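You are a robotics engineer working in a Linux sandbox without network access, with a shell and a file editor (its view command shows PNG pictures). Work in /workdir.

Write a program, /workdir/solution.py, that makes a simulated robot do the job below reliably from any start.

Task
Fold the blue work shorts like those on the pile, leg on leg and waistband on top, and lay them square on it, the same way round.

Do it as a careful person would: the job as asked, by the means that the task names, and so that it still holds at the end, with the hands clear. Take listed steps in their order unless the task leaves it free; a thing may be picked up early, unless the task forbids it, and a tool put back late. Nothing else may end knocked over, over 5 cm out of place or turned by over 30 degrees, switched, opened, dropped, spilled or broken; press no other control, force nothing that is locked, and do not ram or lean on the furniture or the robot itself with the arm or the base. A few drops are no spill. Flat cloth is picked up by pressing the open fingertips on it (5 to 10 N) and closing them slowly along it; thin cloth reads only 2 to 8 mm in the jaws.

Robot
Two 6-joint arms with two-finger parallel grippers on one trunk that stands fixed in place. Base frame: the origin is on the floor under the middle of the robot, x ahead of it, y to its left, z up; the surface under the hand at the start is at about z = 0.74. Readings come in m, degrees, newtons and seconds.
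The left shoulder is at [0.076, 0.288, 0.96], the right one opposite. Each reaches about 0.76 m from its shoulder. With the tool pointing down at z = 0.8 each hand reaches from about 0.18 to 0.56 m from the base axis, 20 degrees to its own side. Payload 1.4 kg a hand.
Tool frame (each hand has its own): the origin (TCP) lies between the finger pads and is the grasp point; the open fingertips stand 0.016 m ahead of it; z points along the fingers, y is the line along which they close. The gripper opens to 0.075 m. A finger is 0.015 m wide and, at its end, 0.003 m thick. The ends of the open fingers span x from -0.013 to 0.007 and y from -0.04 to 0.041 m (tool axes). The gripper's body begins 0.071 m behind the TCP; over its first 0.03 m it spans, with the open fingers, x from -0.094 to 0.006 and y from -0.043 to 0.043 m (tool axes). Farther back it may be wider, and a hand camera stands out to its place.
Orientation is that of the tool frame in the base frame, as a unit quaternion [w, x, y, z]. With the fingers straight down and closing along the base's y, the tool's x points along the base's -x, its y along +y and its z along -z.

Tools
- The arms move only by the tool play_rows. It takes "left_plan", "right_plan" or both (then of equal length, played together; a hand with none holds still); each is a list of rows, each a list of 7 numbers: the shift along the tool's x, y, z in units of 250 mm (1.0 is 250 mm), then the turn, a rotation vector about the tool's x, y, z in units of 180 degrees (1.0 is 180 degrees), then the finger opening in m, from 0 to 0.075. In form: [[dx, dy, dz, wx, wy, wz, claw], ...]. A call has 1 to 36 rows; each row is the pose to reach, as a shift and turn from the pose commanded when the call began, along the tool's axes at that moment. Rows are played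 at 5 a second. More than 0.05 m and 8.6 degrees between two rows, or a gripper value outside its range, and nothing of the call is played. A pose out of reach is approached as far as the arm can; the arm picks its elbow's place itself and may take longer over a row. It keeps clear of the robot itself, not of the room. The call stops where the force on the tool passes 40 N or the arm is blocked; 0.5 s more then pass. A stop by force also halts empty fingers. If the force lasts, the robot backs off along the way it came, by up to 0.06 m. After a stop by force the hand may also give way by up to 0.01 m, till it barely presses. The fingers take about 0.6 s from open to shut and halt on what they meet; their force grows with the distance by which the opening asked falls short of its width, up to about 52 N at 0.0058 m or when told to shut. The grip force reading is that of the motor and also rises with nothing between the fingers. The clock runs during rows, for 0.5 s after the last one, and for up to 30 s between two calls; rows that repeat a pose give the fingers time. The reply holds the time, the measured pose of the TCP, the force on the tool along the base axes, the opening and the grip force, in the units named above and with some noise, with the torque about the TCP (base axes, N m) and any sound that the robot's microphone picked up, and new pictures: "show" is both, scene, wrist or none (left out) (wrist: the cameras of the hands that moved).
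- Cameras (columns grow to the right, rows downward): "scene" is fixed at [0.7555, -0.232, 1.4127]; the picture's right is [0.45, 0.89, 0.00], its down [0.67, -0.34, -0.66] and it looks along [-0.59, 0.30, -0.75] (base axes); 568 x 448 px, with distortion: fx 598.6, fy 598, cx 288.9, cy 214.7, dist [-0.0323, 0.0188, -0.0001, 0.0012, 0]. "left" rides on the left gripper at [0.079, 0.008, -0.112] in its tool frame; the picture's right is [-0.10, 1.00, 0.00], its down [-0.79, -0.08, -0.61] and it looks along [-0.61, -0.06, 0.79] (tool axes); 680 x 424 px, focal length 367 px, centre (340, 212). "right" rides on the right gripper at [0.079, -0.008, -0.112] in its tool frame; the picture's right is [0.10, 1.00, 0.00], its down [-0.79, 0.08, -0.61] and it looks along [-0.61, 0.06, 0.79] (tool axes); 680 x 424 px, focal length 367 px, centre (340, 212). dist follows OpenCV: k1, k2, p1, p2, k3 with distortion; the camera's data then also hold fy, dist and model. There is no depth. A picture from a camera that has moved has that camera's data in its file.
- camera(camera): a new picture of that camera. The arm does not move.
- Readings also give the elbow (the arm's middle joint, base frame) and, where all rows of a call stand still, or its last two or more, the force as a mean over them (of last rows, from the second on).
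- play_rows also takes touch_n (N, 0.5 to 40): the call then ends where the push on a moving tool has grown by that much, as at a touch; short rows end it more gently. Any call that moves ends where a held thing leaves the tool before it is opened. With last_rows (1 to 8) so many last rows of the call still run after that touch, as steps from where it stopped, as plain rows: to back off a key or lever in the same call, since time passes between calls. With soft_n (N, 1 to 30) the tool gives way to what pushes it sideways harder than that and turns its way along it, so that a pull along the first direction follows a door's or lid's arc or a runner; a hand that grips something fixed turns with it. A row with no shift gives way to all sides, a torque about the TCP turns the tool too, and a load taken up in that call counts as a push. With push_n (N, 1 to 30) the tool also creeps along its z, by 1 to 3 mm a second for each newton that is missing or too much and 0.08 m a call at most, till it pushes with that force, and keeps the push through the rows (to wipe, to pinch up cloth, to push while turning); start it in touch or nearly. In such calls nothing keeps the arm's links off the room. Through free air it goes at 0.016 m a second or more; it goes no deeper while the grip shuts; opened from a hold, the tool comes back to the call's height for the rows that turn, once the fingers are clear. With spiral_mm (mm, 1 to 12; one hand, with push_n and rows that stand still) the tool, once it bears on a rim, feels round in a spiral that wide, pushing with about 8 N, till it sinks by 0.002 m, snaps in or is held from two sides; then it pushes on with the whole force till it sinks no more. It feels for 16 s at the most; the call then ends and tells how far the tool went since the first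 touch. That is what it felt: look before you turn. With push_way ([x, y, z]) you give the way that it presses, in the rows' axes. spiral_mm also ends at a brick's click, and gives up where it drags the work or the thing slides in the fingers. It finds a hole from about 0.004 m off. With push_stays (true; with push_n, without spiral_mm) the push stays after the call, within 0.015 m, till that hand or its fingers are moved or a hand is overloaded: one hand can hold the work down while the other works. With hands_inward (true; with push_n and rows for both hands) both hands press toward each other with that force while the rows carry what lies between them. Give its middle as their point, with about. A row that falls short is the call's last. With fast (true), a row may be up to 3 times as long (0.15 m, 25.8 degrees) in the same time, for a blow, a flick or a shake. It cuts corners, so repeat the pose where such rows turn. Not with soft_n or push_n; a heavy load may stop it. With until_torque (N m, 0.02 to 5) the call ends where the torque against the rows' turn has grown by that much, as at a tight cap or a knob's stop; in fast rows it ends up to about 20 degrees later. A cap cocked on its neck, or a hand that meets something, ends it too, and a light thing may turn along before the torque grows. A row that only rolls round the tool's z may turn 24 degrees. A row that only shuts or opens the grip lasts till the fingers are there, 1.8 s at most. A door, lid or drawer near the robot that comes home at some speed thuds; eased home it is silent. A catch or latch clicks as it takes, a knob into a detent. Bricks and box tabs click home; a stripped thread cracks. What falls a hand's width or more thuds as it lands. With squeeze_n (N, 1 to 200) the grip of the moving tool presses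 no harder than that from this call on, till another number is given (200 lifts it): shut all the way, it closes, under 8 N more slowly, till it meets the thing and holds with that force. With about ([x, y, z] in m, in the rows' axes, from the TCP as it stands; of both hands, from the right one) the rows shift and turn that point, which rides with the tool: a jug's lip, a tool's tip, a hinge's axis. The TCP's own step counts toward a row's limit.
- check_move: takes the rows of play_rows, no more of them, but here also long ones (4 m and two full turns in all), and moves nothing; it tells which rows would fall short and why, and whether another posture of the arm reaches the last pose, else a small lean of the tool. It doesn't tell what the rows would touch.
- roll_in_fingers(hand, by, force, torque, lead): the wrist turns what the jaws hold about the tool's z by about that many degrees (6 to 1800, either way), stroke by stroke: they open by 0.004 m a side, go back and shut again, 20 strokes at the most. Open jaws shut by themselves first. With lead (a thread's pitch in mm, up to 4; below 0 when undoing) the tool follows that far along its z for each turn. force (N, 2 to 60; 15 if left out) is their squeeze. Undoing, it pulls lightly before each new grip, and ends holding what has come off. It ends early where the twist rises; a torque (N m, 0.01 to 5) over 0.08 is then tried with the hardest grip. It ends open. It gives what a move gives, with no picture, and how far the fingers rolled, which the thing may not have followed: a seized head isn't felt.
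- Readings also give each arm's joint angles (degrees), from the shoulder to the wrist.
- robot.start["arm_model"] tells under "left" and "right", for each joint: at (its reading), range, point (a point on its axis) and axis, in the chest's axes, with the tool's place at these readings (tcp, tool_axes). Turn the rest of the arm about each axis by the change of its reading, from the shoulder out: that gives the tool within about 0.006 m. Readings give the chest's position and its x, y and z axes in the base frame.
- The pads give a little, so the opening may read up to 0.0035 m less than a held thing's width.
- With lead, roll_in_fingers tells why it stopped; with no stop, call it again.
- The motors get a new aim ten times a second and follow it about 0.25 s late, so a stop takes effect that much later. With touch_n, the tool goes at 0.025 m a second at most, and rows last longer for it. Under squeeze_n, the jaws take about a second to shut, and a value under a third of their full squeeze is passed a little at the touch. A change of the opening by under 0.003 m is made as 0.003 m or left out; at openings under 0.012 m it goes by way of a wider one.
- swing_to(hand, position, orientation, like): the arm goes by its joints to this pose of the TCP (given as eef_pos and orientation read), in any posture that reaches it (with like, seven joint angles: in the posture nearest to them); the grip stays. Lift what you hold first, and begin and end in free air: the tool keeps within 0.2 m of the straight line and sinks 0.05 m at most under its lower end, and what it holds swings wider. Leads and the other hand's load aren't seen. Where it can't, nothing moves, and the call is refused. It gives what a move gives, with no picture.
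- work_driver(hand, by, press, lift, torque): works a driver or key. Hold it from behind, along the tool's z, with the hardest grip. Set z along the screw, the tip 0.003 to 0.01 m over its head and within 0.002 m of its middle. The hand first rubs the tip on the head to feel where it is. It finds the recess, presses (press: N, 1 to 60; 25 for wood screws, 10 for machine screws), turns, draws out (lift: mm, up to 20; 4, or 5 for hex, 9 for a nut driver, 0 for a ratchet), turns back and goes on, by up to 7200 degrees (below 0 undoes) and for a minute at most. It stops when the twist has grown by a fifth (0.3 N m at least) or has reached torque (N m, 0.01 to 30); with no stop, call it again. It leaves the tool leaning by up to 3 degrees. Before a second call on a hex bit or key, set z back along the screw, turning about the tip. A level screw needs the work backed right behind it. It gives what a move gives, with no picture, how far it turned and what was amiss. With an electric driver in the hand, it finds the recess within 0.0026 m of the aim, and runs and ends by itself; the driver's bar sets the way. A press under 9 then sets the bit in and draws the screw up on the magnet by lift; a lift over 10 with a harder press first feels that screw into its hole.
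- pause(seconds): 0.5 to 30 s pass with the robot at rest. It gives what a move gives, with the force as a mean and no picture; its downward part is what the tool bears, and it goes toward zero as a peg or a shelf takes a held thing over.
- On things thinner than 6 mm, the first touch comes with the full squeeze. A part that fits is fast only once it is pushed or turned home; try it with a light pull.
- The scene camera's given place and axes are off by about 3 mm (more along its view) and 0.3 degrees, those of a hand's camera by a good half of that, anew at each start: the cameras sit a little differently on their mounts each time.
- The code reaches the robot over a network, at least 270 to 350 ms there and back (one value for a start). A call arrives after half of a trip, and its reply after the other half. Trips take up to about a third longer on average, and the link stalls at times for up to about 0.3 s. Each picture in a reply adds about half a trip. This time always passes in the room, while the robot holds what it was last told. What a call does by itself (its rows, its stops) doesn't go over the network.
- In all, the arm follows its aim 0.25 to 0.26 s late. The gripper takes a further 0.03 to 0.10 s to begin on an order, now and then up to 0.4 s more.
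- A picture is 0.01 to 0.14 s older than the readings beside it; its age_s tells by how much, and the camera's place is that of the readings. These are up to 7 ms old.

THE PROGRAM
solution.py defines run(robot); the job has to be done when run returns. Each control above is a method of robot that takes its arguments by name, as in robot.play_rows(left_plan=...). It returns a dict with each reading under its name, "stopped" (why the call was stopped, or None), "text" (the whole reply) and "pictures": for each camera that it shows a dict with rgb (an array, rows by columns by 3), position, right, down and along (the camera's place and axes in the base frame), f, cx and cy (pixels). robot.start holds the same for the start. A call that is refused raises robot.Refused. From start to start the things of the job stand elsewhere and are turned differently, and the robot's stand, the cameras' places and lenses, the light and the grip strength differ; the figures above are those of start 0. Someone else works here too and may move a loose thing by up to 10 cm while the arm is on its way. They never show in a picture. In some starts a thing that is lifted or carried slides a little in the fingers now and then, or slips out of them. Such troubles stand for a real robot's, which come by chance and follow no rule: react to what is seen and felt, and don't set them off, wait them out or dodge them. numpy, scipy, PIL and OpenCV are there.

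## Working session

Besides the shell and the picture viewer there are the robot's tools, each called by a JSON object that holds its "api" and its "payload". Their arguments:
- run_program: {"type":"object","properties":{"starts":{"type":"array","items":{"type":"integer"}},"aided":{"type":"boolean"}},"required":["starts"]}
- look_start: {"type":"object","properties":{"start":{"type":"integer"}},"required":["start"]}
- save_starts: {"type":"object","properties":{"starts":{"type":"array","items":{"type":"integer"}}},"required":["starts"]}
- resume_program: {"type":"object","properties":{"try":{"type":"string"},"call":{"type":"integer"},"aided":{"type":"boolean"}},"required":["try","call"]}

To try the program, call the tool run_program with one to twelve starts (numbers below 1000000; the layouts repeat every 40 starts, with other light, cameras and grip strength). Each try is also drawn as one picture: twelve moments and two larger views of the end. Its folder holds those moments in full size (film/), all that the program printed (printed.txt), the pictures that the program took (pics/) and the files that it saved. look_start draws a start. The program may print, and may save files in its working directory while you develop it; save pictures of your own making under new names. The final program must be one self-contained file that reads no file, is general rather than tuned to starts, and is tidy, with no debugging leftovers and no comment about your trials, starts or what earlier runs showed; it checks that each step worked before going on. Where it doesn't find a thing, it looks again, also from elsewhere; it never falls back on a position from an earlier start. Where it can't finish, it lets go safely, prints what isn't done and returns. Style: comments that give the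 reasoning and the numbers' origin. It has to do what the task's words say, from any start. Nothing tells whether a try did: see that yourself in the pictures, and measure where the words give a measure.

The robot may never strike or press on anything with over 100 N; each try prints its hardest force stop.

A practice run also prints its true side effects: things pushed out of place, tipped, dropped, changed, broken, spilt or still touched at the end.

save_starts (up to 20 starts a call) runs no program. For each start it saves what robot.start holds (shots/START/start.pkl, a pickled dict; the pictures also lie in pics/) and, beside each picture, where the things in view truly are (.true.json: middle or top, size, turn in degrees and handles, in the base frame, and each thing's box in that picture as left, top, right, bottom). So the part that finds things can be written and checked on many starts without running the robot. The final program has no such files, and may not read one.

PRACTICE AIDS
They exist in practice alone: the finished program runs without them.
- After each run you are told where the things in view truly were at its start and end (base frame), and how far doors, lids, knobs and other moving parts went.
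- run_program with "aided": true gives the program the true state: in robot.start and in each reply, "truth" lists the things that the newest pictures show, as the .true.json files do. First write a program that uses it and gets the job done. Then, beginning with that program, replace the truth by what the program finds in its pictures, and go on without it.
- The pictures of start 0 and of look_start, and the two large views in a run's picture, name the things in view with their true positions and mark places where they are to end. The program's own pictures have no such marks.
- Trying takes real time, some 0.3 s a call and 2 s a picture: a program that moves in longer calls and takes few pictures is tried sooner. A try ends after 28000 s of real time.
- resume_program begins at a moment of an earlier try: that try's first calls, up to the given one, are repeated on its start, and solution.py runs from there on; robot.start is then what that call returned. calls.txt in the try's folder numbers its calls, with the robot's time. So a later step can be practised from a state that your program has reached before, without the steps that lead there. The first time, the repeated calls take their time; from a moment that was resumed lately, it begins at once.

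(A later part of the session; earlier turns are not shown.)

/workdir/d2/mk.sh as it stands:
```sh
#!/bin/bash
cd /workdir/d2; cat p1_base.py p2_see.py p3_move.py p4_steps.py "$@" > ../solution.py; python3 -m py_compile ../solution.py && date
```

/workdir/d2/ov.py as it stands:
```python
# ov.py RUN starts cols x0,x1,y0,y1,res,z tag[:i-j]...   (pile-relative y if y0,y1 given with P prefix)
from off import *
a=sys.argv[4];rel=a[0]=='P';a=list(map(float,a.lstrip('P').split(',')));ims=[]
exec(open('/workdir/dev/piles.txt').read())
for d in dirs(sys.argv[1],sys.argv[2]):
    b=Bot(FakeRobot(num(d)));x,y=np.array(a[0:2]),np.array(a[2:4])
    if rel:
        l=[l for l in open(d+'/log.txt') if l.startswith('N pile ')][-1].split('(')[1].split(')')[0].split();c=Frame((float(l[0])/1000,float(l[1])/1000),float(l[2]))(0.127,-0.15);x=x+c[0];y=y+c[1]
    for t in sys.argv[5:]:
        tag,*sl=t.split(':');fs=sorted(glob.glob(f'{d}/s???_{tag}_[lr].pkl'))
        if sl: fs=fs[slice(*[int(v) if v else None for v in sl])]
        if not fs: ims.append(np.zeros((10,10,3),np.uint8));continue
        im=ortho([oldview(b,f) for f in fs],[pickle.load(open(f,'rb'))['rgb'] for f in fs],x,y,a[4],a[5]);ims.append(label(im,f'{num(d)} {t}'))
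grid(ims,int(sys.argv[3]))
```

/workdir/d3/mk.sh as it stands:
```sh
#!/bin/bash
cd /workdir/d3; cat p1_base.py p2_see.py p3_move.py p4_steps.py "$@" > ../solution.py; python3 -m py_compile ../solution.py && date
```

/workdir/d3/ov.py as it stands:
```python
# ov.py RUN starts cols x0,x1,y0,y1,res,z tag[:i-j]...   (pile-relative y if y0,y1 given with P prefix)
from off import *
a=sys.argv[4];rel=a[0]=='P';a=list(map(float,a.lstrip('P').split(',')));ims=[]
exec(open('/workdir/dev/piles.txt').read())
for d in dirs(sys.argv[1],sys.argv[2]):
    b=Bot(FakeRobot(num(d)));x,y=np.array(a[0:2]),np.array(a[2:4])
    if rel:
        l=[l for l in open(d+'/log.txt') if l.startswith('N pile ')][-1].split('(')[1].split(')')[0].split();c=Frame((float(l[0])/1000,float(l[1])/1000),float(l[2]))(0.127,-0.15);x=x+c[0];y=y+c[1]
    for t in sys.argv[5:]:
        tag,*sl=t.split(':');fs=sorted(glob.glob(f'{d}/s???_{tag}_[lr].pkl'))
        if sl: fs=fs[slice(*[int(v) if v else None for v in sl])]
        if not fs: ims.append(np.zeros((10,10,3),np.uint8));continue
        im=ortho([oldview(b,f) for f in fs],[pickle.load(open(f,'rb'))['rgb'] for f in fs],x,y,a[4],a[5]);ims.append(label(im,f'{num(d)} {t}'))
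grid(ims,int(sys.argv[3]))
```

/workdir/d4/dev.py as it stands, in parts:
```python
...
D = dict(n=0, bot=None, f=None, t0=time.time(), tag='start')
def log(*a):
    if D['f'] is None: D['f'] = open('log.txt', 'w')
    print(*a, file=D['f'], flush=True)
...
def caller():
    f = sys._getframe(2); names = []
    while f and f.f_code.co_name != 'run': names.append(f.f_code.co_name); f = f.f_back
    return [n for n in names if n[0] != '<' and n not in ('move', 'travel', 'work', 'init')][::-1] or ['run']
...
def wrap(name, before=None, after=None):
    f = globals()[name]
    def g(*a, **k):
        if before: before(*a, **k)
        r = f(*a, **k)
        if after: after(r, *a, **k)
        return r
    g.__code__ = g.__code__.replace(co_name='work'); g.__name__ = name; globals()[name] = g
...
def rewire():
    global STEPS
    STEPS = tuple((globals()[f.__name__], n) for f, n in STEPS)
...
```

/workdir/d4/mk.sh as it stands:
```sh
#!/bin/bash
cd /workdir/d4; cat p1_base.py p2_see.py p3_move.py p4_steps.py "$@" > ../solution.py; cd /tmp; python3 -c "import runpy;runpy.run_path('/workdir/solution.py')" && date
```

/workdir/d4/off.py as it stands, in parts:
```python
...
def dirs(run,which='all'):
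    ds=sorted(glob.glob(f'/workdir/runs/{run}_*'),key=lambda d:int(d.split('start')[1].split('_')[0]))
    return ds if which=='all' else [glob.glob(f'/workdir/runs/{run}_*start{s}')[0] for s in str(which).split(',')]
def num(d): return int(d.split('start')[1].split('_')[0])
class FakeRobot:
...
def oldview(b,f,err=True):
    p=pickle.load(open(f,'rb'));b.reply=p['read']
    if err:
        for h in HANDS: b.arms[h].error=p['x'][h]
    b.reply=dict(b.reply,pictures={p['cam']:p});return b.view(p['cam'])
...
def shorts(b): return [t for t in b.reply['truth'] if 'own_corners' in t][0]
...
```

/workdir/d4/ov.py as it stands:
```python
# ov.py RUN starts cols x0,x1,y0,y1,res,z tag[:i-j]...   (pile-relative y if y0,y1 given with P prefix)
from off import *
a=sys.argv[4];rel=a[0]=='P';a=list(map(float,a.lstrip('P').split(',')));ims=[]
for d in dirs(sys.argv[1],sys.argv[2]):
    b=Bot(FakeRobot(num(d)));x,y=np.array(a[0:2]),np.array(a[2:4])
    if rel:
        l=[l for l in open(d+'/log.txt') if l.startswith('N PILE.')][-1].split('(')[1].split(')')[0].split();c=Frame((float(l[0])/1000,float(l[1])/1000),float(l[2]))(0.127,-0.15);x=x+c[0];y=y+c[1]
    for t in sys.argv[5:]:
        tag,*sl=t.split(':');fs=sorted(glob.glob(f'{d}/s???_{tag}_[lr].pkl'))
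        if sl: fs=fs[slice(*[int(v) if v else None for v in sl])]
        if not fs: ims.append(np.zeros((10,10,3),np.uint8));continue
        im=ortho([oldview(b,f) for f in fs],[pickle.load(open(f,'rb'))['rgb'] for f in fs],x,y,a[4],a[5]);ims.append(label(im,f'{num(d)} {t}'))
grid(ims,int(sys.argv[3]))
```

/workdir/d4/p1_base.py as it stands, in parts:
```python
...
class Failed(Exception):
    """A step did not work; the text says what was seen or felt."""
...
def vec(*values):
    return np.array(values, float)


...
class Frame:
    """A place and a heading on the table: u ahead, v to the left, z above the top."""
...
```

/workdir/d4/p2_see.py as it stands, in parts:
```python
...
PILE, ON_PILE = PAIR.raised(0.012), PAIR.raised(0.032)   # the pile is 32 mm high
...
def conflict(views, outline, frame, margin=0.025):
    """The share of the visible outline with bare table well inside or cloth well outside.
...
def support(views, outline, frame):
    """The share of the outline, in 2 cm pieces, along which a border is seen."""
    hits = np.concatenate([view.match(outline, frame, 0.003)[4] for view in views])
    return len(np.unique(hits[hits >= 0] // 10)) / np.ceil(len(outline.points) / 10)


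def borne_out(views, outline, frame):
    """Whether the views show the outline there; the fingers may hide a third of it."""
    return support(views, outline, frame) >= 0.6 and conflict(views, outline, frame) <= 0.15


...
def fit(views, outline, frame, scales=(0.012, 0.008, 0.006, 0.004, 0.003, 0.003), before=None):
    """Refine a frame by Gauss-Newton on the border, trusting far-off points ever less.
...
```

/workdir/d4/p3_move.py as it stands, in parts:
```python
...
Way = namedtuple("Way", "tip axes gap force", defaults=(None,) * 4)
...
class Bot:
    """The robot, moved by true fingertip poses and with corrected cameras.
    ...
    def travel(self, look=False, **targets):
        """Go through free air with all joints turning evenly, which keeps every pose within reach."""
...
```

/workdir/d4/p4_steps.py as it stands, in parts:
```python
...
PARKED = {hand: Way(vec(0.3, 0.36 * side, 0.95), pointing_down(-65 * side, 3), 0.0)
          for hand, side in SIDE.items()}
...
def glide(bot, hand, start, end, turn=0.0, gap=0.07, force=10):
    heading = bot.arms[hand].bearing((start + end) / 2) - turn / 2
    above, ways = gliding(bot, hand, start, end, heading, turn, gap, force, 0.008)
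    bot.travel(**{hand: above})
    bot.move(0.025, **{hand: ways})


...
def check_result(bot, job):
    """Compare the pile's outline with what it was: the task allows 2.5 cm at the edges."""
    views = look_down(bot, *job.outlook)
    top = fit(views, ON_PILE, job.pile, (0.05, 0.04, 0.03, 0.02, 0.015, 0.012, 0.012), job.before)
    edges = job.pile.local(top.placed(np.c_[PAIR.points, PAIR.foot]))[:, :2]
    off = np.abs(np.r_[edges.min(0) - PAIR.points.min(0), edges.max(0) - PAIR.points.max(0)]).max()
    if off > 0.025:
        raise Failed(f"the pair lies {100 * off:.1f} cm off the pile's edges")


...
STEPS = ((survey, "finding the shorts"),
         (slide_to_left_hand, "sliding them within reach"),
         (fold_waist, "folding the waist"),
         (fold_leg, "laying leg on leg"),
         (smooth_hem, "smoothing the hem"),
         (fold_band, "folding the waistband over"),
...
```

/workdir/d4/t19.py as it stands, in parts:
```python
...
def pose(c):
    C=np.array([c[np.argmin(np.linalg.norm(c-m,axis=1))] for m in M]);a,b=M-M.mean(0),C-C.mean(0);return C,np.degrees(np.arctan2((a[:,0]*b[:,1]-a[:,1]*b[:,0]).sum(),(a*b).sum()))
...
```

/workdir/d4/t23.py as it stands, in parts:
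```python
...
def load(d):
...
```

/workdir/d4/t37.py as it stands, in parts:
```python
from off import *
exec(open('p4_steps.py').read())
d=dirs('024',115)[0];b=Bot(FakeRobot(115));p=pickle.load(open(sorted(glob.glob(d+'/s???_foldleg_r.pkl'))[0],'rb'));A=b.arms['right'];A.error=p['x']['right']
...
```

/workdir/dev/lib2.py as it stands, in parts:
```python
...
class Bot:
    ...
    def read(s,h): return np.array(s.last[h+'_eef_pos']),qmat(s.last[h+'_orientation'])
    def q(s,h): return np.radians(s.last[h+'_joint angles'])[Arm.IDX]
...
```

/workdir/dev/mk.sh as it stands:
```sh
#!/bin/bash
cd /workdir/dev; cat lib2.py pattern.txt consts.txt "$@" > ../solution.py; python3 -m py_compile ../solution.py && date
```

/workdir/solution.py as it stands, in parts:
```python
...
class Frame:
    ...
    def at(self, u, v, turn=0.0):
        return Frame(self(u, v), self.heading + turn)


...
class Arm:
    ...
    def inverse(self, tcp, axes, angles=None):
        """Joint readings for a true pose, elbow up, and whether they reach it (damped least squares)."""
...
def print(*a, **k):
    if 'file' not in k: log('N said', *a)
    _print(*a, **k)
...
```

```bash
cd /workdir/d4; ./mk.sh; cat > fuzz.py <<'E'
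# fuzz: real vision on useless pictures from a given step on, and random stops / refusals / empty grips
import inspect,sys,pickle,os,io,contextlib,traceback,warnings,numpy as np
os.makedirs('/tmp/dry',exist_ok=True);os.chdir('/tmp/dry')
src=open('/workdir/solution.py').read()
def trial(seed):
    rng=np.random.default_rng(seed);k=int(rng.integers(0,40));G={};exec(src,G);st=pickle.load(open(f'/workdir/shots/{k}/start.pkl','rb'));Rot=G['Rotation']
    mode=['table','black','blue','noise','faults','faults'][seed%6];from_call=int(rng.integers(0,70));real={n:G[n] for n in ('search','calibrate','support','conflict','evidence','locate','fit')}
    def img():
        a=np.zeros((424,680,3),np.uint8)
        if mode=='table':a[:]=(200,195,180)
        if mode=='blue':a[:]=(60,95,160)
        if mode=='noise':
            import cv2;m=cv2.resize(rng.random((6,9)),(680,424),interpolation=cv2.INTER_CUBIC)>0.5;a[:]=(200,195,180);a[m]=(60,95,160)
        return a
    class R:
        start=st
        class Refused(Exception): pass
        def __init__(s):
            s.n=0;s.arm={h:G['Arm'](st['arm_model'][h],np.array(st['chest position'])) for h in G['HANDS']};s.r=dict(st);s.q={h:s.arm[h].at.copy() for h in s.arm};s.pose={}
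            for h in s.arm: w,x,y,z=st[h+'_orientation'];s.pose[h]=(np.array(st[h+'_eef_pos']),Rot.from_quat([x,y,z,w]).as_matrix())
        def play_rows(s,show=None,**k):
            s.n+=1;assert s.n<600
            if mode!='faults' and s.n>from_call: G.update(real)
            if mode=='faults' and rng.random()<0.01: raise s.Refused('fuzz')
            r=s.r=dict(s.r);r['stopped']='fuzz' if mode=='faults' and rng.random()<0.025 else None;r['pictures']={}
            for h in s.arm:
                if h+'_plan' not in k: continue
                rows=np.array(k[h+'_plan']);p0,R0=s.pose[h];pp,RR=p0,R0;assert np.isfinite(rows).all() and 1<=len(rows)<=36 and rows[:,6].min()>=0 and rows[:,6].max()<=0.075
                if r['stopped']: rows=rows[:1+int(rng.integers(len(rows)))]
                for row in rows:
                    p=p0+R0@row[:3]*0.25;Q=R0@G['rotation'](row[3:6]*np.pi);d=np.linalg.norm(p-pp);a=np.degrees(np.linalg.norm(G['rotation_vector'](RR.T@Q)))
                    assert d<=0.05 and a<=8.6,(d,a)
                    s.q[h]=s.arm[h].inverse(p,Q,s.q[h])[0];pp,RR=p,Q
                s.pose[h]=(p,Q);x,y,z,w=Rot.from_matrix(Q).as_quat();r[h+'_eef_pos']=p;r[h+'_orientation']=[w,x,y,z];r[h+'_joint angles']=np.degrees(np.insert(s.q[h],2,0))
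                r[h+'_finger_gap']=max(row[6],0.008 if row[6]==0 and not(mode=='faults' and rng.random()<0.06) and any(f.function in('pinch','carry') for f in inspect.stack(0)[1:6]) else 0)
                if show:
                    c=dict(st['pictures'][h]);w,x,y,z=st[h+'_orientation'];T=Q@Rot.from_quat([x,y,z,w]).as_matrix().T
                    c.update(rgb=img(),position=p+T@(np.array(c['position'])-st[h+'_eef_pos']),**{n:T@np.array(c[n]) for n in('right','down','along')});r['pictures'][h]=c
            return r
    rob=R();V=[G['View'](st['pictures'][c]) for c in ('left','right','scene')];flat=G['search'](V,G['FLAT'],G['Frame']((0.22,0),0),0.24,30,0.03)
    G['search']=lambda *a:flat;G['calibrate']=lambda v,f:(f,{h:np.zeros(12) for h in G['HANDS']});G['support']=lambda *a:1.0;G['conflict']=lambda *a:0;G['evidence']=lambda *a:np.ones(3)
    PF=G['Frame']((0.4,-0.52),0).at(-0.131,0.158);G['locate']=lambda v,o,g,*a,**k:PF if inspect.stack(0)[1].function=='find_pile' else g;G['fit']=lambda v,o,g,*a:g
    out=io.StringIO()
    try:
        with contextlib.redirect_stdout(out),warnings.catch_warnings():
            warnings.simplefilter('error');G['run'](rob)
        L=out.getvalue().strip().split('\n');z=min(rob.pose[h][0][2] for h in rob.pose)
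        return f"{seed} {mode} {from_call} calls {rob.n} z {z:.2f} troubles {len(L)-1} | {L[0][:70]} | {L[-1][:50]}"
    except Exception: return f"{seed} {mode} CRASH "+traceback.format_exc()[-700:]
if __name__=='__main__':
    from multiprocessing import Pool
    with Pool(4) as P:
        for l in P.imap(trial,range(int(sys.argv[1]),int(sys.argv[2]))): print(l,flush=True)
E
nproc; time OMP_NUM_THREADS=1 OPENBLAS_NUM_THREADS=1 timeout 560 python3 fuzz.py 0 36
```

```text
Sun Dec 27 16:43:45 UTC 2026
2
0 table 44 calls 57 z 0.97 troubles 2 | Trouble while sliding the pair to the pile: the pictures do not show t | Not done: sliding the pair to the pile, laying it 
1 black 35 calls 44 z 0.97 troubles 2 | Trouble while folding the waistband over: the pictures do not show the | Not done: folding the waistband over, flattening t
2 blue 18 calls 27 z 0.97 troubles 2 | Trouble while laying leg on leg: the pictures do not show leg on leg. | Not done: laying leg on leg, smoothing the hem, fo
3 noise 5 calls 11 z 0.97 troubles 2 | Trouble while sliding them within reach: the pictures do not show the  | Not done: sliding them within reach, folding the w
4 faults 66 calls 66 z 0.97 troubles 2 | Trouble while laying leg on leg: the cloth slipped out of the fingers. | The shorts are folded and lie square on the pile.
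5 faults 56 calls 28 z 0.97 troubles 7 | Trouble while folding the waist: a move was stopped: fuzz. | Not done: flattening the waistband, sliding the pa
6 table 37 calls 45 z 0.97 troubles 2 | Trouble while flattening the waistband: the pictures do not show the f | Not done: flattening the waistband, sliding the pa
7 black 43 calls 57 z 0.97 troubles 2 | Trouble while sliding the pair to the pile: the pictures do not show t | Not done: sliding the pair to the pile, laying it 
8 blue 22 calls 35 z 0.97 troubles 2 | Trouble while folding the waistband over: the pictures do not show leg | Not done: folding the waistband over, flattening t
9 noise 60 calls 65 z 0.97 troubles 0 | The shorts are folded and lie square on the pile. | The shorts are folded and lie square on the pile.
10 faults 66 calls 78 z 0.97 troubles 2 | Trouble while folding the waistband over: a move was stopped: fuzz. | The shorts are folded and lie square on the pile.
11 faults 8 calls 33 z 0.97 troubles 5 | Trouble while laying leg on leg: a move was stopped: fuzz. | Not done: flattening the waistband, sliding the pa
12 table 17 calls 27 z 0.97 troubles 2 | Trouble while laying leg on leg: the pictures do not show leg on leg. | Not done: laying leg on leg, smoothing the hem, fo
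13 black 60 calls 65 z 0.97 troubles 0 | The shorts are folded and lie square on the pile. | The shorts are folded and lie square on the pile.
14 blue 58 calls 65 z 0.97 troubles 0 | The shorts are folded and lie square on the pile. | The shorts are folded and lie square on the pile.
15 noise 48 calls 57 z 0.97 troubles 2 | Trouble while sliding the pair to the pile: the pictures do not show t | Not done: sliding the pair to the pile, laying it 
16 faults 39 calls 81 z 0.97 troubles 1 | Trouble while laying it on the pile: a move was stopped: fuzz. | The shorts are folded and lie square on the pile.
17 faults 59 calls 58 z 0.97 troubles 5 | Trouble while folding the waist: a move was refused: fuzz. | Not done: laying it on the pile, getting it square
18 table 27 calls 35 z 0.97 troubles 2 | Trouble while folding the waistband over: the pictures do not show leg | Not done: folding the waistband over, flattening t
19 black 29 calls 35 z 0.97 troubles 2 | Trouble while folding the waistband over: the pictures do not show leg | Not done: folding the waistband over, flattening t
20 blue 19 calls 27 z 0.97 troubles 2 | Trouble while laying leg on leg: the pictures do not show leg on leg. | Not done: laying leg on leg, smoothing the hem, fo
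21 noise 54 calls 65 z 0.97 troubles 1 | Trouble while getting it square: the pair lies 4.6 cm off the pile's e | Not done: getting it square.
22 faults 25 calls 65 z 0.97 troubles 0 | The shorts are folded and lie square on the pile. | The shorts are folded and lie square on the pile.
23 faults 48 calls 81 z 0.97 troubles 2 | Trouble while folding the waistband over: the cloth slipped out of the | The shorts are folded and lie square on the pile.
24 table 23 calls 35 z 0.97 troubles 2 | Trouble while folding the waistband over: the pictures do not show leg | Not done: folding the waistband over, flattening t
25 black 11 calls 19 z 0.97 troubles 2 | Trouble while laying leg on leg: the pictures do not show the left hem | Not done: laying leg on leg, smoothing the hem, fo
26 blue 34 calls 44 z 0.97 troubles 2 | Trouble while folding the waistband over: the pictures do not show the | Not done: folding the waistband over, flattening t
27 noise 48 calls 57 z 0.97 troubles 2 | Trouble while sliding the pair to the pile: the pictures do not show t | Not done: sliding the pair to the pile, laying it 
28 faults 59 calls 22 z 0.97 troubles 5 | Trouble while folding the waist: a move was stopped: fuzz. | Not done: flattening the waistband, sliding the pa
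29 faults 3 calls 19 z 0.97 troubles 5 | Trouble while sliding them within reach: a move was stopped: fuzz. | Not done: flattening the waistband, sliding the pa
30 table 16 calls 27 z 0.97 troubles 2 | Trouble while laying leg on leg: the pictures do not show leg on leg. | Not done: laying leg on leg, smoothing the hem, fo
31 black 63 calls 65 z 0.97 troubles 0 | The shorts are folded and lie square on the pile. | The shorts are folded and lie square on the pile.
32 blue 11 calls 19 z 0.97 troubles 2 | Trouble while laying leg on leg: the pictures do not show the left hem | Not done: laying leg on leg, smoothing the hem, fo
33 noise 31 calls 38 z 0.97 troubles 2 | Trouble while folding the waistband over: the cloth is no longer where | Not done: folding the waistband over, flattening t
34 faults 0 calls 44 z 0.97 troubles 3 | Trouble while folding the waist: a move was stopped: fuzz. | The shorts are folded and lie square on the pile.
35 faults 23 calls 75 z 0.97 troubles 5 | Trouble while finding the shorts: a move was refused: fuzz. | Not done: sliding the pair to the pile, laying it 
real	4m1.175s
user	7m41.559s
sys	0m4.867s
```

```bash
cd /workdir/d4; cat off.py | head -50; cat > t40.py <<'E'
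from off import *
for run in sys.argv[1].split(','):
  for d in dirs(run,'all'):
    b=Bot(FakeRobot(num(d)));L=open(d+'/log.txt').read().split('\n')
    l=[l for l in L if l.startswith('N end ')][-1].split('(')[1].split(')')[0].split();P=Frame((float(l[0])/1000,float(l[1])/1000),float(l[2]))
    V=[oldview(b,f) for f in sorted(glob.glob(f'{d}/s???_checkresult_r.pkl'))];B=[oldview(b,f) for f in sorted(glob.glob(f'{d}/s???_lineup_r.pkl'))]
    n=2*sum(l.startswith('N PILE.') for l in L);B=B[n-2:n]
    top=fit(V,ON_PILE,P,(0.05,0.04,0.03,0.02,0.015,0.012,0.012),B)
    print(num(d),'sup %.2f conf %.2f'%(support(V,ON_PILE,top),conflict(V,ON_PILE,top)),'| pile sup %.2f conf %.2f'%(support(V,PILE,P),conflict(V,PILE,P)),'| before sup %.2f conf %.2f'%(support(B,ON_PILE,top),conflict(B,ON_PILE,top)))
E
python3 t40.py 025,024
```

```text
import pickle,glob,os,sys,json,time
for f in ('p1_base.py','p2_see.py','p3_move.py'): exec(open('/workdir/d4/'+f).read())
np.set_printoptions(precision=3,suppress=True,linewidth=200)
def dirs(run,which='all'):
    ds=sorted(glob.glob(f'/workdir/runs/{run}_*'),key=lambda d:int(d.split('start')[1].split('_')[0]))
    return ds if which=='all' else [glob.glob(f'/workdir/runs/{run}_*start{s}')[0] for s in str(which).split(',')]
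def num(d): return int(d.split('start')[1].split('_')[0])
class FakeRobot:
    def __init__(s,k): s.start=pickle.load(open(f'/workdir/shots/{k%40}/start.pkl','rb'))
def oldview(b,f,err=True):
    p=pickle.load(open(f,'rb'));b.reply=p['read']
    if err:
        for h in HANDS: b.arms[h].error=p['x'][h]
    b.reply=dict(b.reply,pictures={p['cam']:p});return b.view(p['cam'])
def views(b,d,tag,err=True,cams='lr'): return [oldview(b,f,err) for f in sorted(glob.glob(f'{d}/s???_{tag}_[{cams}].pkl'))]
def shorts(b): return [t for t in b.reply['truth'] if 'own_corners' in t][0]
def tframe(b):
    c=np.array(shorts(b)['own_corners']);return Frame((c[2]+c[3])/2,heading_of(c[2]-c[3])-90)
def diff(a,t): return np.round(np.r_[t.local(a.origin)[:2]*1000,a.heading-t.heading],1)
def ortho(V,pics,x,y,res,z):
    X,Y=np.meshgrid(np.arange(x[1],x[0],-res),np.arange(y[1],y[0],-res),indexing='ij');P=np.stack([X,Y,np.full_like(X,TABLE+z)],-1)
    best=np.zeros(X.shape);out=np.zeros(X.shape+(3,),np.uint8)
    for v,rgb in zip(V,pics):
        s=(P-v.position)@v.axes.T;uv=(s[...,:2]/np.maximum(s[...,2:],1e-3)*v.focal+v.centre).clip(-9,9999).astype(np.float32)
        im=cv2.remap(np.ascontiguousarray(rgb[:,:,::-1]),uv[...,0],uv[...,1],cv2.INTER_LINEAR)
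        m=cv2.morphologyEx((v.kind==0).astype(np.uint8),cv2.MORPH_OPEN,np.ones((7,7)));m=cv2.dilate(m,np.ones((5,5)))
        ok=cv2.remap((1-0.95*m).astype(np.float32),uv[...,0],uv[...,1],cv2.INTER_NEAREST)
        d=P-v.position;w=ok*np.abs(d[...,2])/(d**2).sum(-1);k=w>best;out[k]=im[k];best[k]=w[k]
    return np.clip(255*(out/255.)**0.8,0,255).astype(np.uint8)
def dots(im,P,x,y,res,col):
    r=np.rint((x[1]-P[:,0])/res).astype(int);c=np.rint((y[1]-P[:,1])/res).astype(int);k=(r>=0)&(r<im.shape[0])&(c>=0)&(c<im.shape[1]);im[r[k],c[k]]=col
def world(o,f): return f.origin[:2]+o.points@f.axes[:2,:2].T
def grid(ims,cols,out='/workdir/pics/m.jpg'):
    h=max(i.shape[0] for i in ims);w=max(i.shape[1] for i in ims);ims=[np.pad(i,((0,h-i.shape[0]+2),(0,w-i.shape[1]+2),(0,0))) for i in ims]
    while len(ims)%cols: ims.append(ims[0]*0)
    cv2.imwrite(out,np.vstack([np.hstack(ims[i:i+cols]) for i in range(0,len(ims),cols)]),[cv2.IMWRITE_JPEG_QUALITY,90])
def label(im,t): cv2.putText(im,t,(4,14),0,0.5,(0,0,255),1,cv2.LINE_AA);return im
1000 sup 0.69 conf 0.00 | pile sup 0.62 conf 0.02 | before sup 0.44 conf 0.04
1001 sup 0.69 conf 0.00 | pile sup 0.55 conf 0.00 | before sup 0.40 conf 0.05
1002 sup 0.91 conf 0.00 | pile sup 0.56 conf 0.00 | before sup 0.65 conf 0.04
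1003 sup 0.89 conf 0.01 | pile sup 0.49 conf 0.00 | before sup 0.42 conf 0.05
1004 sup 0.93 conf 0.00 | pile sup 0.62 conf 0.00 | before sup 0.82 conf 0.02
1005 sup 0.71 conf 0.00 | pile sup 0.49 conf 0.14 | before sup 0.31 conf 0.08
1006 sup 0.85 conf 0.00 | pile sup 0.65 conf 0.05 | before sup 0.55 conf 0.04
1007 sup 0.93 conf 0.00 | pile sup 0.60 conf 0.00 | before sup 0.73 conf 0.03
1008 sup 0.78 conf 0.00 | pile sup 0.51 conf 0.00 | before sup 0.56 conf 0.02
1009 sup 0.87 conf 0.00 | pile sup 0.55 conf 0.00 | before sup 0.67 conf 0.01
1010 sup 0.89 conf 0.00 | pile sup 0.60 conf 0.05 | before sup 0.47 conf 0.03
1011 sup 0.80 conf 0.00 | pile sup 0.47 conf 0.07 | before sup 0.29 conf 0.07
62 sup 0.91 conf 0.00 | pile sup 0.53 conf 0.00 | before sup 0.56 conf 0.04
80 sup 0.78 conf 0.00 | pile sup 0.60 conf 0.09 | before sup 0.60 conf 0.04
115 sup 0.65 conf 0.04 | pile sup 0.51 conf 0.08 | before sup 0.16 conf 0.11
132 sup 0.71 conf 0.00 | pile sup 0.64 conf 0.13 | before sup 0.29 conf 0.10
144 sup 0.84 conf 0.00 | pile sup 0.67 conf 0.00 | before sup 0.64 conf 0.02
154 sup 0.78 conf 0.00 | pile sup 0.47 conf 0.00 | before sup 0.49 conf 0.04
179 sup 0.98 conf 0.00 | pile sup 0.76 conf 0.00 | before sup 0.84 conf 0.01
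185 sup 0.93 conf 0.00 | pile sup 0.60 conf 0.01 | before sup 0.71 conf 0.03
192 sup 0.89 conf 0.00 | pile sup 0.53 conf 0.00 | before sup 0.65 conf 0.03
199 sup 0.98 conf 0.00 | pile sup 0.55 conf 0.00 | before sup 0.78 conf 0.03
219 sup 0.85 conf 0.00 | pile sup 0.65 conf 0.04 | before sup 0.65 conf 0.02
225 sup 0.89 conf 0.00 | pile sup 0.56 conf 0.00 | before sup 0.80 conf 0.02
```

```bash
cd /workdir/d4; python3 - <<'E'
import re
s=open('p2_see.py').read()
s=s.replace('''def borne_out(views, outline, frame):
    """Whether the views show the outline there; the fingers may hide a third of it."""
    return support(views, outline, frame) >= 0.6 and conflict(views, outline, frame) <= 0.15''','''def borne_out(views, outline, frame, least=0.6):
    """Whether the views show the outline there; the fingers may hide a third of it."""
    return support(views, outline, frame) >= least and conflict(views, outline, frame) <= 0.15''')
open('p2_see.py','w').write(s)
s=open('p4_steps.py').read()
s=s.replace('''0.012, 0.012), job.before)
''','''0.012, 0.012), job.before)
    if not borne_out(views, ON_PILE, top, 0.5):     # part of the border is that of the lower pairs
        raise Failed("the pictures do not show the pair on the pile")
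''')
open('p4_steps.py','w').write(s)
E
grep -rn "variant" --include=*.py . ../d3 ../dev 2>/dev/null | head -5 | cut -c1-250; ls
```

```text
./x3.py:4:    V = 'efg'[int(robot.start['pictures']['scene']['position'][0] * 1e4) % 3]; log('N variant', V)
./sm.py:8:    o=f"{d.split('start')[1]} {g('variant')[10:]}"
./x4.py:20:    k = int(robot.start['pictures']['scene']['position'][0] * 1e4); V = D['V'] = 'AB'[k % 2] + 'ps'[k // 2 % 2]; log('N variant', V)
./t11.py:8:    i0=max(i for i,l in enumerate(L) if l.startswith('N start'));print(num(d),[l for l in L if 'variant' in l][0][10:],L[i0][8:],[l[11:].split('HR')[0] for l in L if l.startswith('N top')])
./t19.py:21:        via,end=path(run,g('variant')[10:11]) if not g('path') else np.array(g('path').split()[2:],float).reshape(2,2)
dev.py
dry.py
fuzz.py
lg.sh
mk.sh
off.py
old7
old8
ov.py
p1_base.py
p2_see.py
p3_move.py
p4_steps.py
sm.py
t10.py
t11.py
t12.py
t13.py
t14.py
t15.py
t16.py
t17.py
t18.py
t19.py
t20.py
t21.py
t22.py
t23.py
t24.py
t25.py
t26.py
t27.py
t28.py
t29.py
t30.py
t31.py
t32.py
t33.py
t34.py
t35.py
t36.py
t37.py
t40.py
t9.py
x3.py
x4.py
```

```bash
cd /workdir/d4; cat > inj_src.py <<'E'

# ================= injected faults (development only)
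KEYS = __KEYS__
PLAN = __PLAN__
_run = run
def run(robot):
    k = int(np.argmin(np.linalg.norm(np.array(KEYS) - robot.start['pictures']['scene']['position'], axis=1)))
    D['plan'] = PLAN[k]; log('N variant', *PLAN[k]); _run(robot)
def inject(name):
    def before(bot, job):
        p = D['plan']
        if p and p[1] == name and p[0] in ('belief', 'push'):
            D['plan'] = None
            if p[0] == 'belief': job.shorts = job.shorts.at(*p[2])
            else:
                a = job.shorts(*p[3]); glide(bot, p[4], a, a + vec(*p[2], 0)); bot.travel(**PARKED)
    wrap(name, before=before)
for f, _ in STEPS: inject(f.__name__)
rewire()
_carry = carry
def carry(bot, hand, ways, step=0.03):
    p = D['plan']
    if p and p[0] == 'slip' and p[1] in caller() :
        if p[2] > 0: D['plan'] = (p[0], p[1], p[2] - 1, p[3])
        else:
            D['plan'] = None; ways = ways[:p[3]] + [Way(gap=0.03), Way(), Way(), Way(gap=0.0), Way(), Way()] + ways[p[3]:]
    return _carry(bot, hand, ways, step)
E
cat > mkinj.py <<'E'
import pickle,sys
PLAN=eval(open(sys.argv[1]).read())
K=[list(map(float,pickle.load(open(f'/workdir/shots/{k}/start.pkl','rb'))['pictures']['scene']['position'])) for k in range(len(PLAN))]
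open('inj.py','w').write(open('inj_src.py').read().replace('__KEYS__',repr(K)).replace('__PLAN__',repr(PLAN)))
E
cat > plan1.txt <<'E'
[('belief','slide_to_left_hand',(0.05,-0.06)),('belief','fold_waist',(0.04,-0.06)),('belief','fold_leg',(0.05,0.05)),
('push','fold_band',(0.03,-0.06),(0.25,-0.14),'right'),('push','unroll_band',(-0.02,0.07),(0.38,-0.15),'left'),('push','line_up',(0.0,0.08),(0.38,-0.15),'left'),
('push','pull_onto_pile',(-0.03,0.07),(0.38,-0.15),'right'),('slip','fold_waist',0,2),('slip','fold_leg',0,2),('slip','fold_band',0,0),('slip','pull_onto_pile',0,1),('slip','fold_leg',0,6)]
E
python3 mkinj.py plan1.txt; ./mk.sh dev.py inj.py; python3 dry.py 1,3,7,9,10 2>&1 | cut -c1-200; cat /tmp/dry/log.txt | grep -E "variant|said"
```

```text
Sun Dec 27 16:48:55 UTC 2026
start 1
Trouble while laying leg on leg: [ 0.69 -0.14  0.75] is out of reach.
Trouble while flattening the waistband: [0.8  0.03 0.76] is out of reach.
Trouble while flattening the waistband: [0.8  0.03 0.76] is out of reach.
Trouble while flattening the waistband: [0.8  0.03 0.76] is out of reach.
Trouble while flattening the waistband: [0.8  0.03 0.76] is out of reach.
Not done: flattening the waistband, sliding the pair to the pile, laying it on the pile, getting it square.
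  clock 88 0
start 3
The shorts are folded and lie square on the pile.
  clock 214 0
start 7
The shorts are folded and lie square on the pile.
  clock 193 0
start 9
The shorts are folded and lie square on the pile.
  clock 193 0
start 10
The shorts are folded and lie square on the pile.
  clock 203 0
N variant slip pull_onto_pile 0 1
N said The shorts are folded and lie square on the pile.
```

{"api": "run_program", "payload": {"starts": [0,1,2,3,4,5,6,7,8,9,10,11], "aided": true}}

```text
start 0: the program ran to its end; ended at 52 s after 11 calls; force stops 0; side effects: none; picture: runs/026_start0/film.png
truly, at the start (base frame, m): blue work shorts middle [0.476, -0.05, 0.743], its own corners (two of the hem, then the upper outer ends) [[0.735, -0.35, 0.746], [0.691, 0.283, 0.746], [0.221, 0.131, 0.747], [0.249, -0.261, 0.751]], the middle of its top edge [0.235, -0.067, 0.742], 100% lying open; folded blue shorts middle [0.446, -0.565, 0.764], turned -101.0 degrees; folded blue shorts middle [0.431, -0.554, 0.748], turned -104.0 degrees
truly, at the end (base frame, m): blue work shorts middle [0.385, 0.23, 0.743], its own corners (two of the hem, then the upper outer ends) [[0.606, -0.075, 0.744], [0.589, 0.557, 0.742], [0.143, 0.399, 0.727], [0.183, 0.016, 0.75]], the middle of its top edge [0.162, 0.206, 0.74], 93% lying open; folded blue shorts middle [0.446, -0.565, 0.764], turned -101.0 degrees; folded blue shorts middle [0.431, -0.554, 0.748], turned -104.0 degrees
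Trouble while sliding them within reach: the pictures do not show the waist.
Giving up: the pictures show no stage of the folding to go on from.
Not done: sliding them within reach, folding the waist, laying leg on leg, smoothing the hem, folding the waistband over, flattening the waistband, sliding the pair to the pile, laying it on the pile, getting it square.

start 1: the program ran to its end; ended at 234 s after 73 calls; force stops 0; side effects: none; picture: runs/026_start1/film.png
truly, at the start (base frame, m): blue work shorts middle [0.426, 0.1, 0.743], its own corners (two of the hem, then the upper outer ends) [[0.685, -0.2, 0.746], [0.641, 0.433, 0.746], [0.171, 0.281, 0.747], [0.199, -0.111, 0.751]], the middle of its top edge [0.185, 0.083, 0.742], 100% lying open; folded blue shorts middle [0.381, -0.431, 0.764], turned -101.0 degrees; folded blue shorts middle [0.366, -0.42, 0.748], turned -104.0 degrees
truly, at the end (base frame, m): blue work shorts middle [0.367, -0.409, 0.782], its own corners (two of the hem, then the upper outer ends) [[0.418, -0.597, 0.773], [0.419, -0.581, 0.793], [0.507, -0.479, 0.774], [0.484, -0.496, 0.787]], the middle of its top edge [0.528, -0.32, 0.8], 31% lying open
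Trouble while folding the waist: the cloth is no longer where it was seen.
The shorts are folded and lie square on the pile.

start 2: the program ran to its end; ended at 75 s after 19 calls; force stops 0; side effects: none; picture: runs/026_start2/film.png
truly, at the start (base frame, m): blue work shorts middle [0.426, 0.0, 0.743], its own corners (two of the hem, then the upper outer ends) [[0.685, -0.3, 0.746], [0.641, 0.333, 0.746], [0.171, 0.181, 0.747], [0.199, -0.211, 0.751]], the middle of its top edge [0.185, -0.017, 0.742], 100% lying open; folded blue shorts middle [0.376, -0.523, 0.764], turned -94.0 degrees; folded blue shorts middle [0.356, -0.518, 0.748], turned -97.0 degrees
truly, at the end (base frame, m): blue work shorts middle [0.394, 0.107, 0.745], its own corners (two of the hem, then the upper outer ends) [[0.674, -0.118, 0.744], [0.368, 0.423, 0.742], [0.199, -0.018, 0.768], [0.197, -0.029, 0.748]], the middle of its top edge [0.181, 0.16, 0.751], 72% lying open; folded blue shorts middle [0.376, -0.523, 0.764], turned -94.0 degrees; folded blue shorts middle [0.356, -0.518, 0.748], turned -97.0 degrees
Trouble while laying leg on leg: the pictures do not show the right leg.
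Giving up: the pictures show no stage of the folding to go on from.
Not done: laying leg on leg, smoothing the hem, folding the waistband over, flattening the waistband, sliding the pair to the pile, laying it on the pile, getting it square.

start 3: the program ran to its end; ended at 234 s after 71 calls; force stops 0; side effects: none; picture: runs/026_start3/film.png
truly, at the start (base frame, m): blue work shorts middle [0.426, -0.1, 0.743], its own corners (two of the hem, then the upper outer ends) [[0.685, -0.4, 0.746], [0.641, 0.233, 0.746], [0.171, 0.081, 0.747], [0.199, -0.311, 0.751]], the middle of its top edge [0.185, -0.117, 0.742], 100% lying open; folded blue shorts middle [0.398, -0.614, 0.764], turned -81.0 degrees; folded blue shorts middle [0.381, -0.613, 0.748], turned -84.0 degrees
truly, at the end (base frame, m): blue work shorts middle [0.384, -0.595, 0.781], its own corners (two of the hem, then the upper outer ends) [[0.494, -0.753, 0.773], [0.478, -0.75, 0.792], [0.544, -0.599, 0.778], [0.525, -0.645, 0.785]], the middle of its top edge [0.511, -0.462, 0.801], 31% lying open; folded blue shorts middle [0.398, -0.614, 0.764], turned -81.0 degrees; folded blue shorts middle [0.381, -0.613, 0.748], turned -84.0 degrees
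The shorts are folded and lie square on the pile.

start 4: the program ran to its end; ended at 219 s after 68 calls; force stops 0; side effects: none; picture: runs/026_start4/film.png
truly, at the start (base frame, m): blue work shorts middle [0.426, 0.0, 0.743], its own corners (two of the hem, then the upper outer ends) [[0.685, -0.3, 0.746], [0.641, 0.333, 0.746], [0.171, 0.181, 0.747], [0.199, -0.211, 0.751]], the middle of its top edge [0.185, -0.017, 0.742], 100% lying open; folded blue shorts middle [0.372, -0.513, 0.764], turned -93.0 degrees; folded blue shorts middle [0.351, -0.509, 0.748], turned -96.0 degrees
truly, at the end (base frame, m): blue work shorts middle [0.362, -0.504, 0.781], its own corners (two of the hem, then the upper outer ends) [[0.431, -0.676, 0.77], [0.427, -0.676, 0.792], [0.51, -0.557, 0.775], [0.497, -0.566, 0.797]], the middle of its top edge [0.515, -0.384, 0.799], 31% lying open; folded blue shorts middle [0.372, -0.513, 0.764], turned -93.0 degrees; folded blue shorts middle [0.351, -0.509, 0.748], turned -96.0 degrees
The shorts are folded and lie square on the pile.

start 5: the program ran to its end; ended at 233 s after 73 calls; force stops 0; side effects: none; picture: runs/026_start5/film.png
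truly, at the start (base frame, m): blue work shorts middle [0.426, -0.05, 0.743], its own corners (two of the hem, then the upper outer ends) [[0.685, -0.35, 0.746], [0.641, 0.283, 0.746], [0.171, 0.131, 0.747], [0.199, -0.261, 0.751]], the middle of its top edge [0.185, -0.067, 0.742], 100% lying open; folded blue shorts middle [0.382, -0.572, 0.764], turned -75.0 degrees; folded blue shorts middle [0.363, -0.568, 0.748], turned -77.0 degrees
truly, at the end (base frame, m): blue work shorts middle [0.362, -0.556, 0.782], its own corners (two of the hem, then the upper outer ends) [[0.499, -0.694, 0.772], [0.482, -0.697, 0.791], [0.511, -0.548, 0.776], [0.503, -0.593, 0.786]], the middle of its top edge [0.468, -0.413, 0.797], 31% lying open; folded blue shorts middle [0.382, -0.572, 0.764], turned -75.0 degrees; folded blue shorts middle [0.363, -0.568, 0.748], turned -77.0 degrees
The shorts are folded and lie square on the pile.

start 6: the program ran to its end; ended at 272 s after 79 calls; force stops 0; side effects: none; picture: runs/026_start6/film.png
truly, at the start (base frame, m): blue work shorts middle [0.426, 0.0, 0.743], its own corners (two of the hem, then the upper outer ends) [[0.685, -0.3, 0.746], [0.641, 0.333, 0.746], [0.171, 0.181, 0.747], [0.199, -0.211, 0.751]], the middle of its top edge [0.185, -0.017, 0.742], 100% lying open; folded blue shorts middle [0.388, -0.521, 0.764], turned -95.0 degrees; folded blue shorts middle [0.369, -0.514, 0.748], turned -98.0 degrees
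truly, at the end (base frame, m): blue work shorts middle [0.37, -0.497, 0.781], its own corners (two of the hem, then the upper outer ends) [[0.435, -0.674, 0.774], [0.432, -0.676, 0.791], [0.525, -0.543, 0.776], [0.507, -0.555, 0.792]], the middle of its top edge [0.52, -0.372, 0.801], 31% lying open; folded blue shorts middle [0.388, -0.521, 0.764], turned -95.0 degrees; folded blue shorts middle [0.369, -0.514, 0.748], turned -98.0 degrees
Trouble while laying it on the pile: the cloth is no longer where it was seen.
The shorts are folded and lie square on the pile.

start 7: the program ran to its end; ended at 115 s after 26 calls; force stops 0; side effects: none; picture: runs/026_start7/film.png
truly, at the start (base frame, m): blue work shorts middle [0.426, 0.0, 0.743], its own corners (two of the hem, then the upper outer ends) [[0.685, -0.3, 0.746], [0.641, 0.333, 0.746], [0.171, 0.181, 0.747], [0.199, -0.211, 0.751]], the middle of its top edge [0.185, -0.017, 0.742], 100% lying open; folded blue shorts middle [0.412, -0.501, 0.764], turned -89.0 degrees; folded blue shorts middle [0.392, -0.504, 0.748], turned -91.0 degrees
truly, at the end (base frame, m): blue work shorts middle [0.414, 0.17, 0.744], its own corners (two of the hem, then the upper outer ends) [[0.674, -0.12, 0.744], [0.558, 0.52, 0.742], [0.168, 0.239, 0.758], [0.2, -0.024, 0.75]], the middle of its top edge [0.189, 0.169, 0.742], 90% lying open; folded blue shorts middle [0.412, -0.501, 0.764], turned -89.0 degrees; folded blue shorts middle [0.392, -0.504, 0.748], turned -91.0 degrees
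Trouble while folding the waist: the cloth slipped out of the fingers.
Trouble while laying leg on leg: the pictures do not show the left hem's corner.
Trouble while laying leg on leg: the pictures do not show the left hem's corner.
Trouble while laying leg on leg: the pictures do not show the left hem's corner.
Trouble while laying leg on leg: the pictures do not show the left hem's corner.
Not done: laying leg on leg, smoothing the hem, folding the waistband over, flattening the waistband, sliding the pair to the pile, laying it on the pile, getting it square.

start 8: the program ran to its end; ended at 253 s after 76 calls; force stops 0; side effects: none; picture: runs/026_start8/film.png
truly, at the start (base frame, m): blue work shorts middle [0.476, 0.05, 0.743], its own corners (two of the hem, then the upper outer ends) [[0.735, -0.25, 0.746], [0.691, 0.383, 0.746], [0.221, 0.231, 0.747], [0.249, -0.161, 0.751]], the middle of its top edge [0.235, 0.033, 0.742], 100% lying open; folded blue shorts middle [0.441, -0.465, 0.764], turned -77.0 degrees; folded blue shorts middle [0.424, -0.463, 0.748], turned -80.0 degrees
truly, at the end (base frame, m): blue work shorts middle [0.417, -0.454, 0.781], its own corners (two of the hem, then the upper outer ends) [[0.54, -0.595, 0.774], [0.524, -0.606, 0.792], [0.574, -0.453, 0.779], [0.561, -0.491, 0.78]], the middle of its top edge [0.533, -0.309, 0.802], 31% lying open; folded blue shorts middle [0.441, -0.465, 0.764], turned -77.0 degrees; folded blue shorts middle [0.424, -0.463, 0.748], turned -80.0 degrees
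Trouble while laying leg on leg: the cloth slipped out of the fingers.
The shorts are folded and lie square on the pile.

start 9: the program ran to its end; ended at 238 s after 76 calls; force stops 0; side effects: none; picture: runs/026_start9/film.png
truly, at the start (base frame, m): blue work shorts middle [0.426, 0.0, 0.743], its own corners (two of the hem, then the upper outer ends) [[0.685, -0.3, 0.746], [0.641, 0.333, 0.746], [0.171, 0.181, 0.747], [0.199, -0.211, 0.751]], the middle of its top edge [0.185, -0.017, 0.742], 100% lying open; folded blue shorts middle [0.402, -0.512, 0.764], turned -90.0 degrees; folded blue shorts middle [0.382, -0.513, 0.748], turned -93.0 degrees
truly, at the end (base frame, m): blue work shorts middle [0.386, -0.493, 0.781], its own corners (two of the hem, then the upper outer ends) [[0.473, -0.662, 0.774], [0.454, -0.664, 0.792], [0.546, -0.52, 0.778], [0.519, -0.563, 0.781]], the middle of its top edge [0.53, -0.377, 0.802], 31% lying open; folded blue shorts middle [0.402, -0.512, 0.764], turned -90.0 degrees; folded blue shorts middle [0.382, -0.513, 0.748], turned -93.0 degrees
Trouble while folding the waistband over: the cloth slipped out of the fingers.
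The shorts are folded and lie square on the pile.

start 10: the program ran to its end; ended at 285 s after 84 calls; force stops 0; side effects: none; picture: runs/026_start10/film.png
truly, at the start (base frame, m): blue work shorts middle [0.426, -0.1, 0.743], its own corners (two of the hem, then the upper outer ends) [[0.685, -0.4, 0.746], [0.641, 0.233, 0.746], [0.171, 0.081, 0.747], [0.199, -0.311, 0.751]], the middle of its top edge [0.185, -0.117, 0.742], 100% lying open; folded blue shorts middle [0.395, -0.617, 0.764], turned -88.0 degrees; folded blue shorts middle [0.376, -0.619, 0.748], turned -90.0 degrees
truly, at the end (base frame, m): blue work shorts middle [0.372, -0.601, 0.782], its own corners (two of the hem, then the upper outer ends) [[0.477, -0.759, 0.775], [0.456, -0.766, 0.792], [0.526, -0.622, 0.776], [0.5, -0.663, 0.781]], the middle of its top edge [0.501, -0.482, 0.803], 30% lying open; folded blue shorts middle [0.395, -0.617, 0.764], turned -88.0 degrees; folded blue shorts middle [0.376, -0.619, 0.748], turned -90.0 degrees
Trouble while laying it on the pile: the cloth slipped out of the fingers.
The shorts are folded and lie square on the pile.

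start 11: the program ran to its end; ended at 211 s after 66 calls; force stops 0; side effects: none; picture: runs/026_start11/film.png
truly, at the start (base frame, m): blue work shorts middle [0.426, 0.05, 0.743], its own corners (two of the hem, then the upper outer ends) [[0.685, -0.25, 0.746], [0.641, 0.383, 0.746], [0.171, 0.231, 0.747], [0.199, -0.161, 0.751]], the middle of its top edge [0.185, 0.033, 0.742], 100% lying open; folded blue shorts middle [0.333, -0.494, 0.764], turned -89.0 degrees; folded blue shorts middle [0.313, -0.497, 0.748], turned -92.0 degrees
truly, at the end (base frame, m): blue work shorts middle [0.332, -0.461, 0.785], its own corners (two of the hem, then the upper outer ends) [[0.42, -0.65, 0.763], [0.284, -0.464, 0.781], [0.497, -0.483, 0.77], [0.462, -0.535, 0.785]], the middle of its top edge [0.47, -0.363, 0.799], 30% lying open; folded blue shorts middle [0.332, -0.494, 0.764], turned -89.0 degrees; folded blue shorts middle [0.313, -0.497, 0.748], turned -92.0 degrees
Trouble while laying leg on leg: the cloth slipped out of the fingers.
The shorts are folded and lie square on the pile.
```

```bash
cd /workdir/d4; for s in 2 7 8 11; do echo "== $s"; grep -E "^N (said|[A-Z_]+\.(fold_leg|take_stock|fold_band))" ../runs/026_start$s/log.txt | cut -c1-150 | awk '{sub(/HR.*/,""); print}' | head -18; done; python3 ov.py 026 2,7,8,11 4 0.1,0.8,-0.25,0.62,0.0022,0.004 takestock:0:2
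```

```text
== 2
N HEM_CORNER.fold_leg (365 -149 56.6) 0.64 0.0 
N LEGS.fold_leg (180 167 3.6) 0.48 0.0 
N said Trouble while laying leg on leg: the pictures do not show the right leg.
N PAIR_WITHOUT_BAND.take_stock (250 292 51.4) 0.3 0.61 
N HALF.take_stock (180 175 2.9) 0.42 0.28 
N FLAT.take_stock (352 -149 54.5) 0.32 0.56 
N WAIST_FOLDED.take_stock (174 177 5.0) 0.53 0.0 
N PAIR_WITHOUT_BAND.take_stock (250 290 51.7) 0.27 0.62 
N HALF.take_stock (178 177 2.7) 0.48 0.24 
N FLAT.take_stock (356 -150 55.1) 0.29 0.61 
N WAIST_FOLDED.take_stock (169 174 5.8) 0.6 0.0 
N PAIR_WITHOUT_BAND.take_stock (250 286 52.7) 0.32 0.63 
N HALF.take_stock (180 177 2.6) 0.51 0.24 
N FLAT.take_stock (354 -148 54.9) 0.32 0.6 
N WAIST_FOLDED.take_stock (170 175 5.6) 0.6 0.0 
N said Giving up: the pictures show no stage of the folding to go on from.
N said Not done: laying leg on leg, smoothing the hem, folding the waistband over, flattening the waistband, sliding the pair to the pile, laying it o
== 7
N said Trouble while folding the waist: the cloth slipped out of the fingers.
N PAIR_WITHOUT_BAND.take_stock (467 178 2.3) 0.46 0.41 
N HALF.take_stock (181 182 2.0) 0.63 0.21 
N FLAT.take_stock (185 180 2.1) 0.56 0.14 
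N WAIST_FOLDED.take_stock (191 177 2.7) 0.77 0.09 
N said resume at laying leg on leg
N HEM_CORNER.fold_leg (211 -42 31.5) 0.55 0.33 
N said Trouble while laying leg on leg: the pictures do not show the left hem's corner.
N PAIR_WITHOUT_BAND.take_stock (467 178 2.4) 0.49 0.4 
N HALF.take_stock (182 182 2.0) 0.68 0.21 
N FLAT.take_stock (185 179 2.2) 0.57 0.13 
N WAIST_FOLDED.take_stock (191 177 2.7) 0.74 0.09 
N said resume at laying leg on leg
N HEM_CORNER.fold_leg (215 -42 31.9) 0.55 0.33 
N said Trouble while laying leg on leg: the pictures do not show the left hem's corner.
N PAIR_WITHOUT_BAND.take_stock (467 177 2.4) 0.49 0.4 
N HALF.take_stock (188 180 2.1) 0.82 0.21 
N FLAT.take_stock (186 179 2.1) 0.57 0.14 
== 8
N HEM_CORNER.fold_leg (370 -136 57.4) 0.91 0.0 
N LEGS.fold_leg (181 172 3.2) 0.89 0.0 
N said Trouble while laying leg on leg: the cloth slipped out of the fingers.
N PAIR_WITHOUT_BAND.take_stock (470 180 1.9) 0.41 0.46 
N HALF.take_stock (181 181 2.3) 0.74 0.2 
N FLAT.take_stock (184 180 2.4) 0.44 0.37 
N WAIST_FOLDED.take_stock (182 181 2.4) 0.96 0.02 
N said resume at laying leg on leg
N HEM_CORNER.fold_leg (381 -132 60.2) 0.91 0.0 
N LEGS.fold_leg (183 173 2.8) 0.96 0.0 
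N HALF.fold_leg (200 165 2.0) 0.78 0.0 
N HALF.fold_band (243 175 -0.3) 0.85 0.0 
N LEGS.fold_band (63 180 2.7) 1.0 0.0 
N LEGS.fold_band (63 180 2.7) 1.0 0.0 
N said The shorts are folded and lie square on the pile.
== 11
N HEM_CORNER.fold_leg (371 -139 56.2) 0.91 0.0 
N LEGS.fold_leg (186 179 1.9) 0.93 0.02 
N said Trouble while laying leg on leg: the cloth slipped out of the fingers.
N PAIR_WITHOUT_BAND.take_stock (475 181 0.9) 0.68 0.37 
N HALF.take_stock (187 189 1.2) 0.89 0.01 
N said resume at smoothing the hem
N HALF.fold_band (235 186 2.0) 0.88 0.01 
N LEGS.fold_band (84 220 -2.2) 0.85 0.05 
N LEGS.fold_band (84 220 -2.2) 0.85 0.05 
N said The shorts are folded and lie square on the pile.
```

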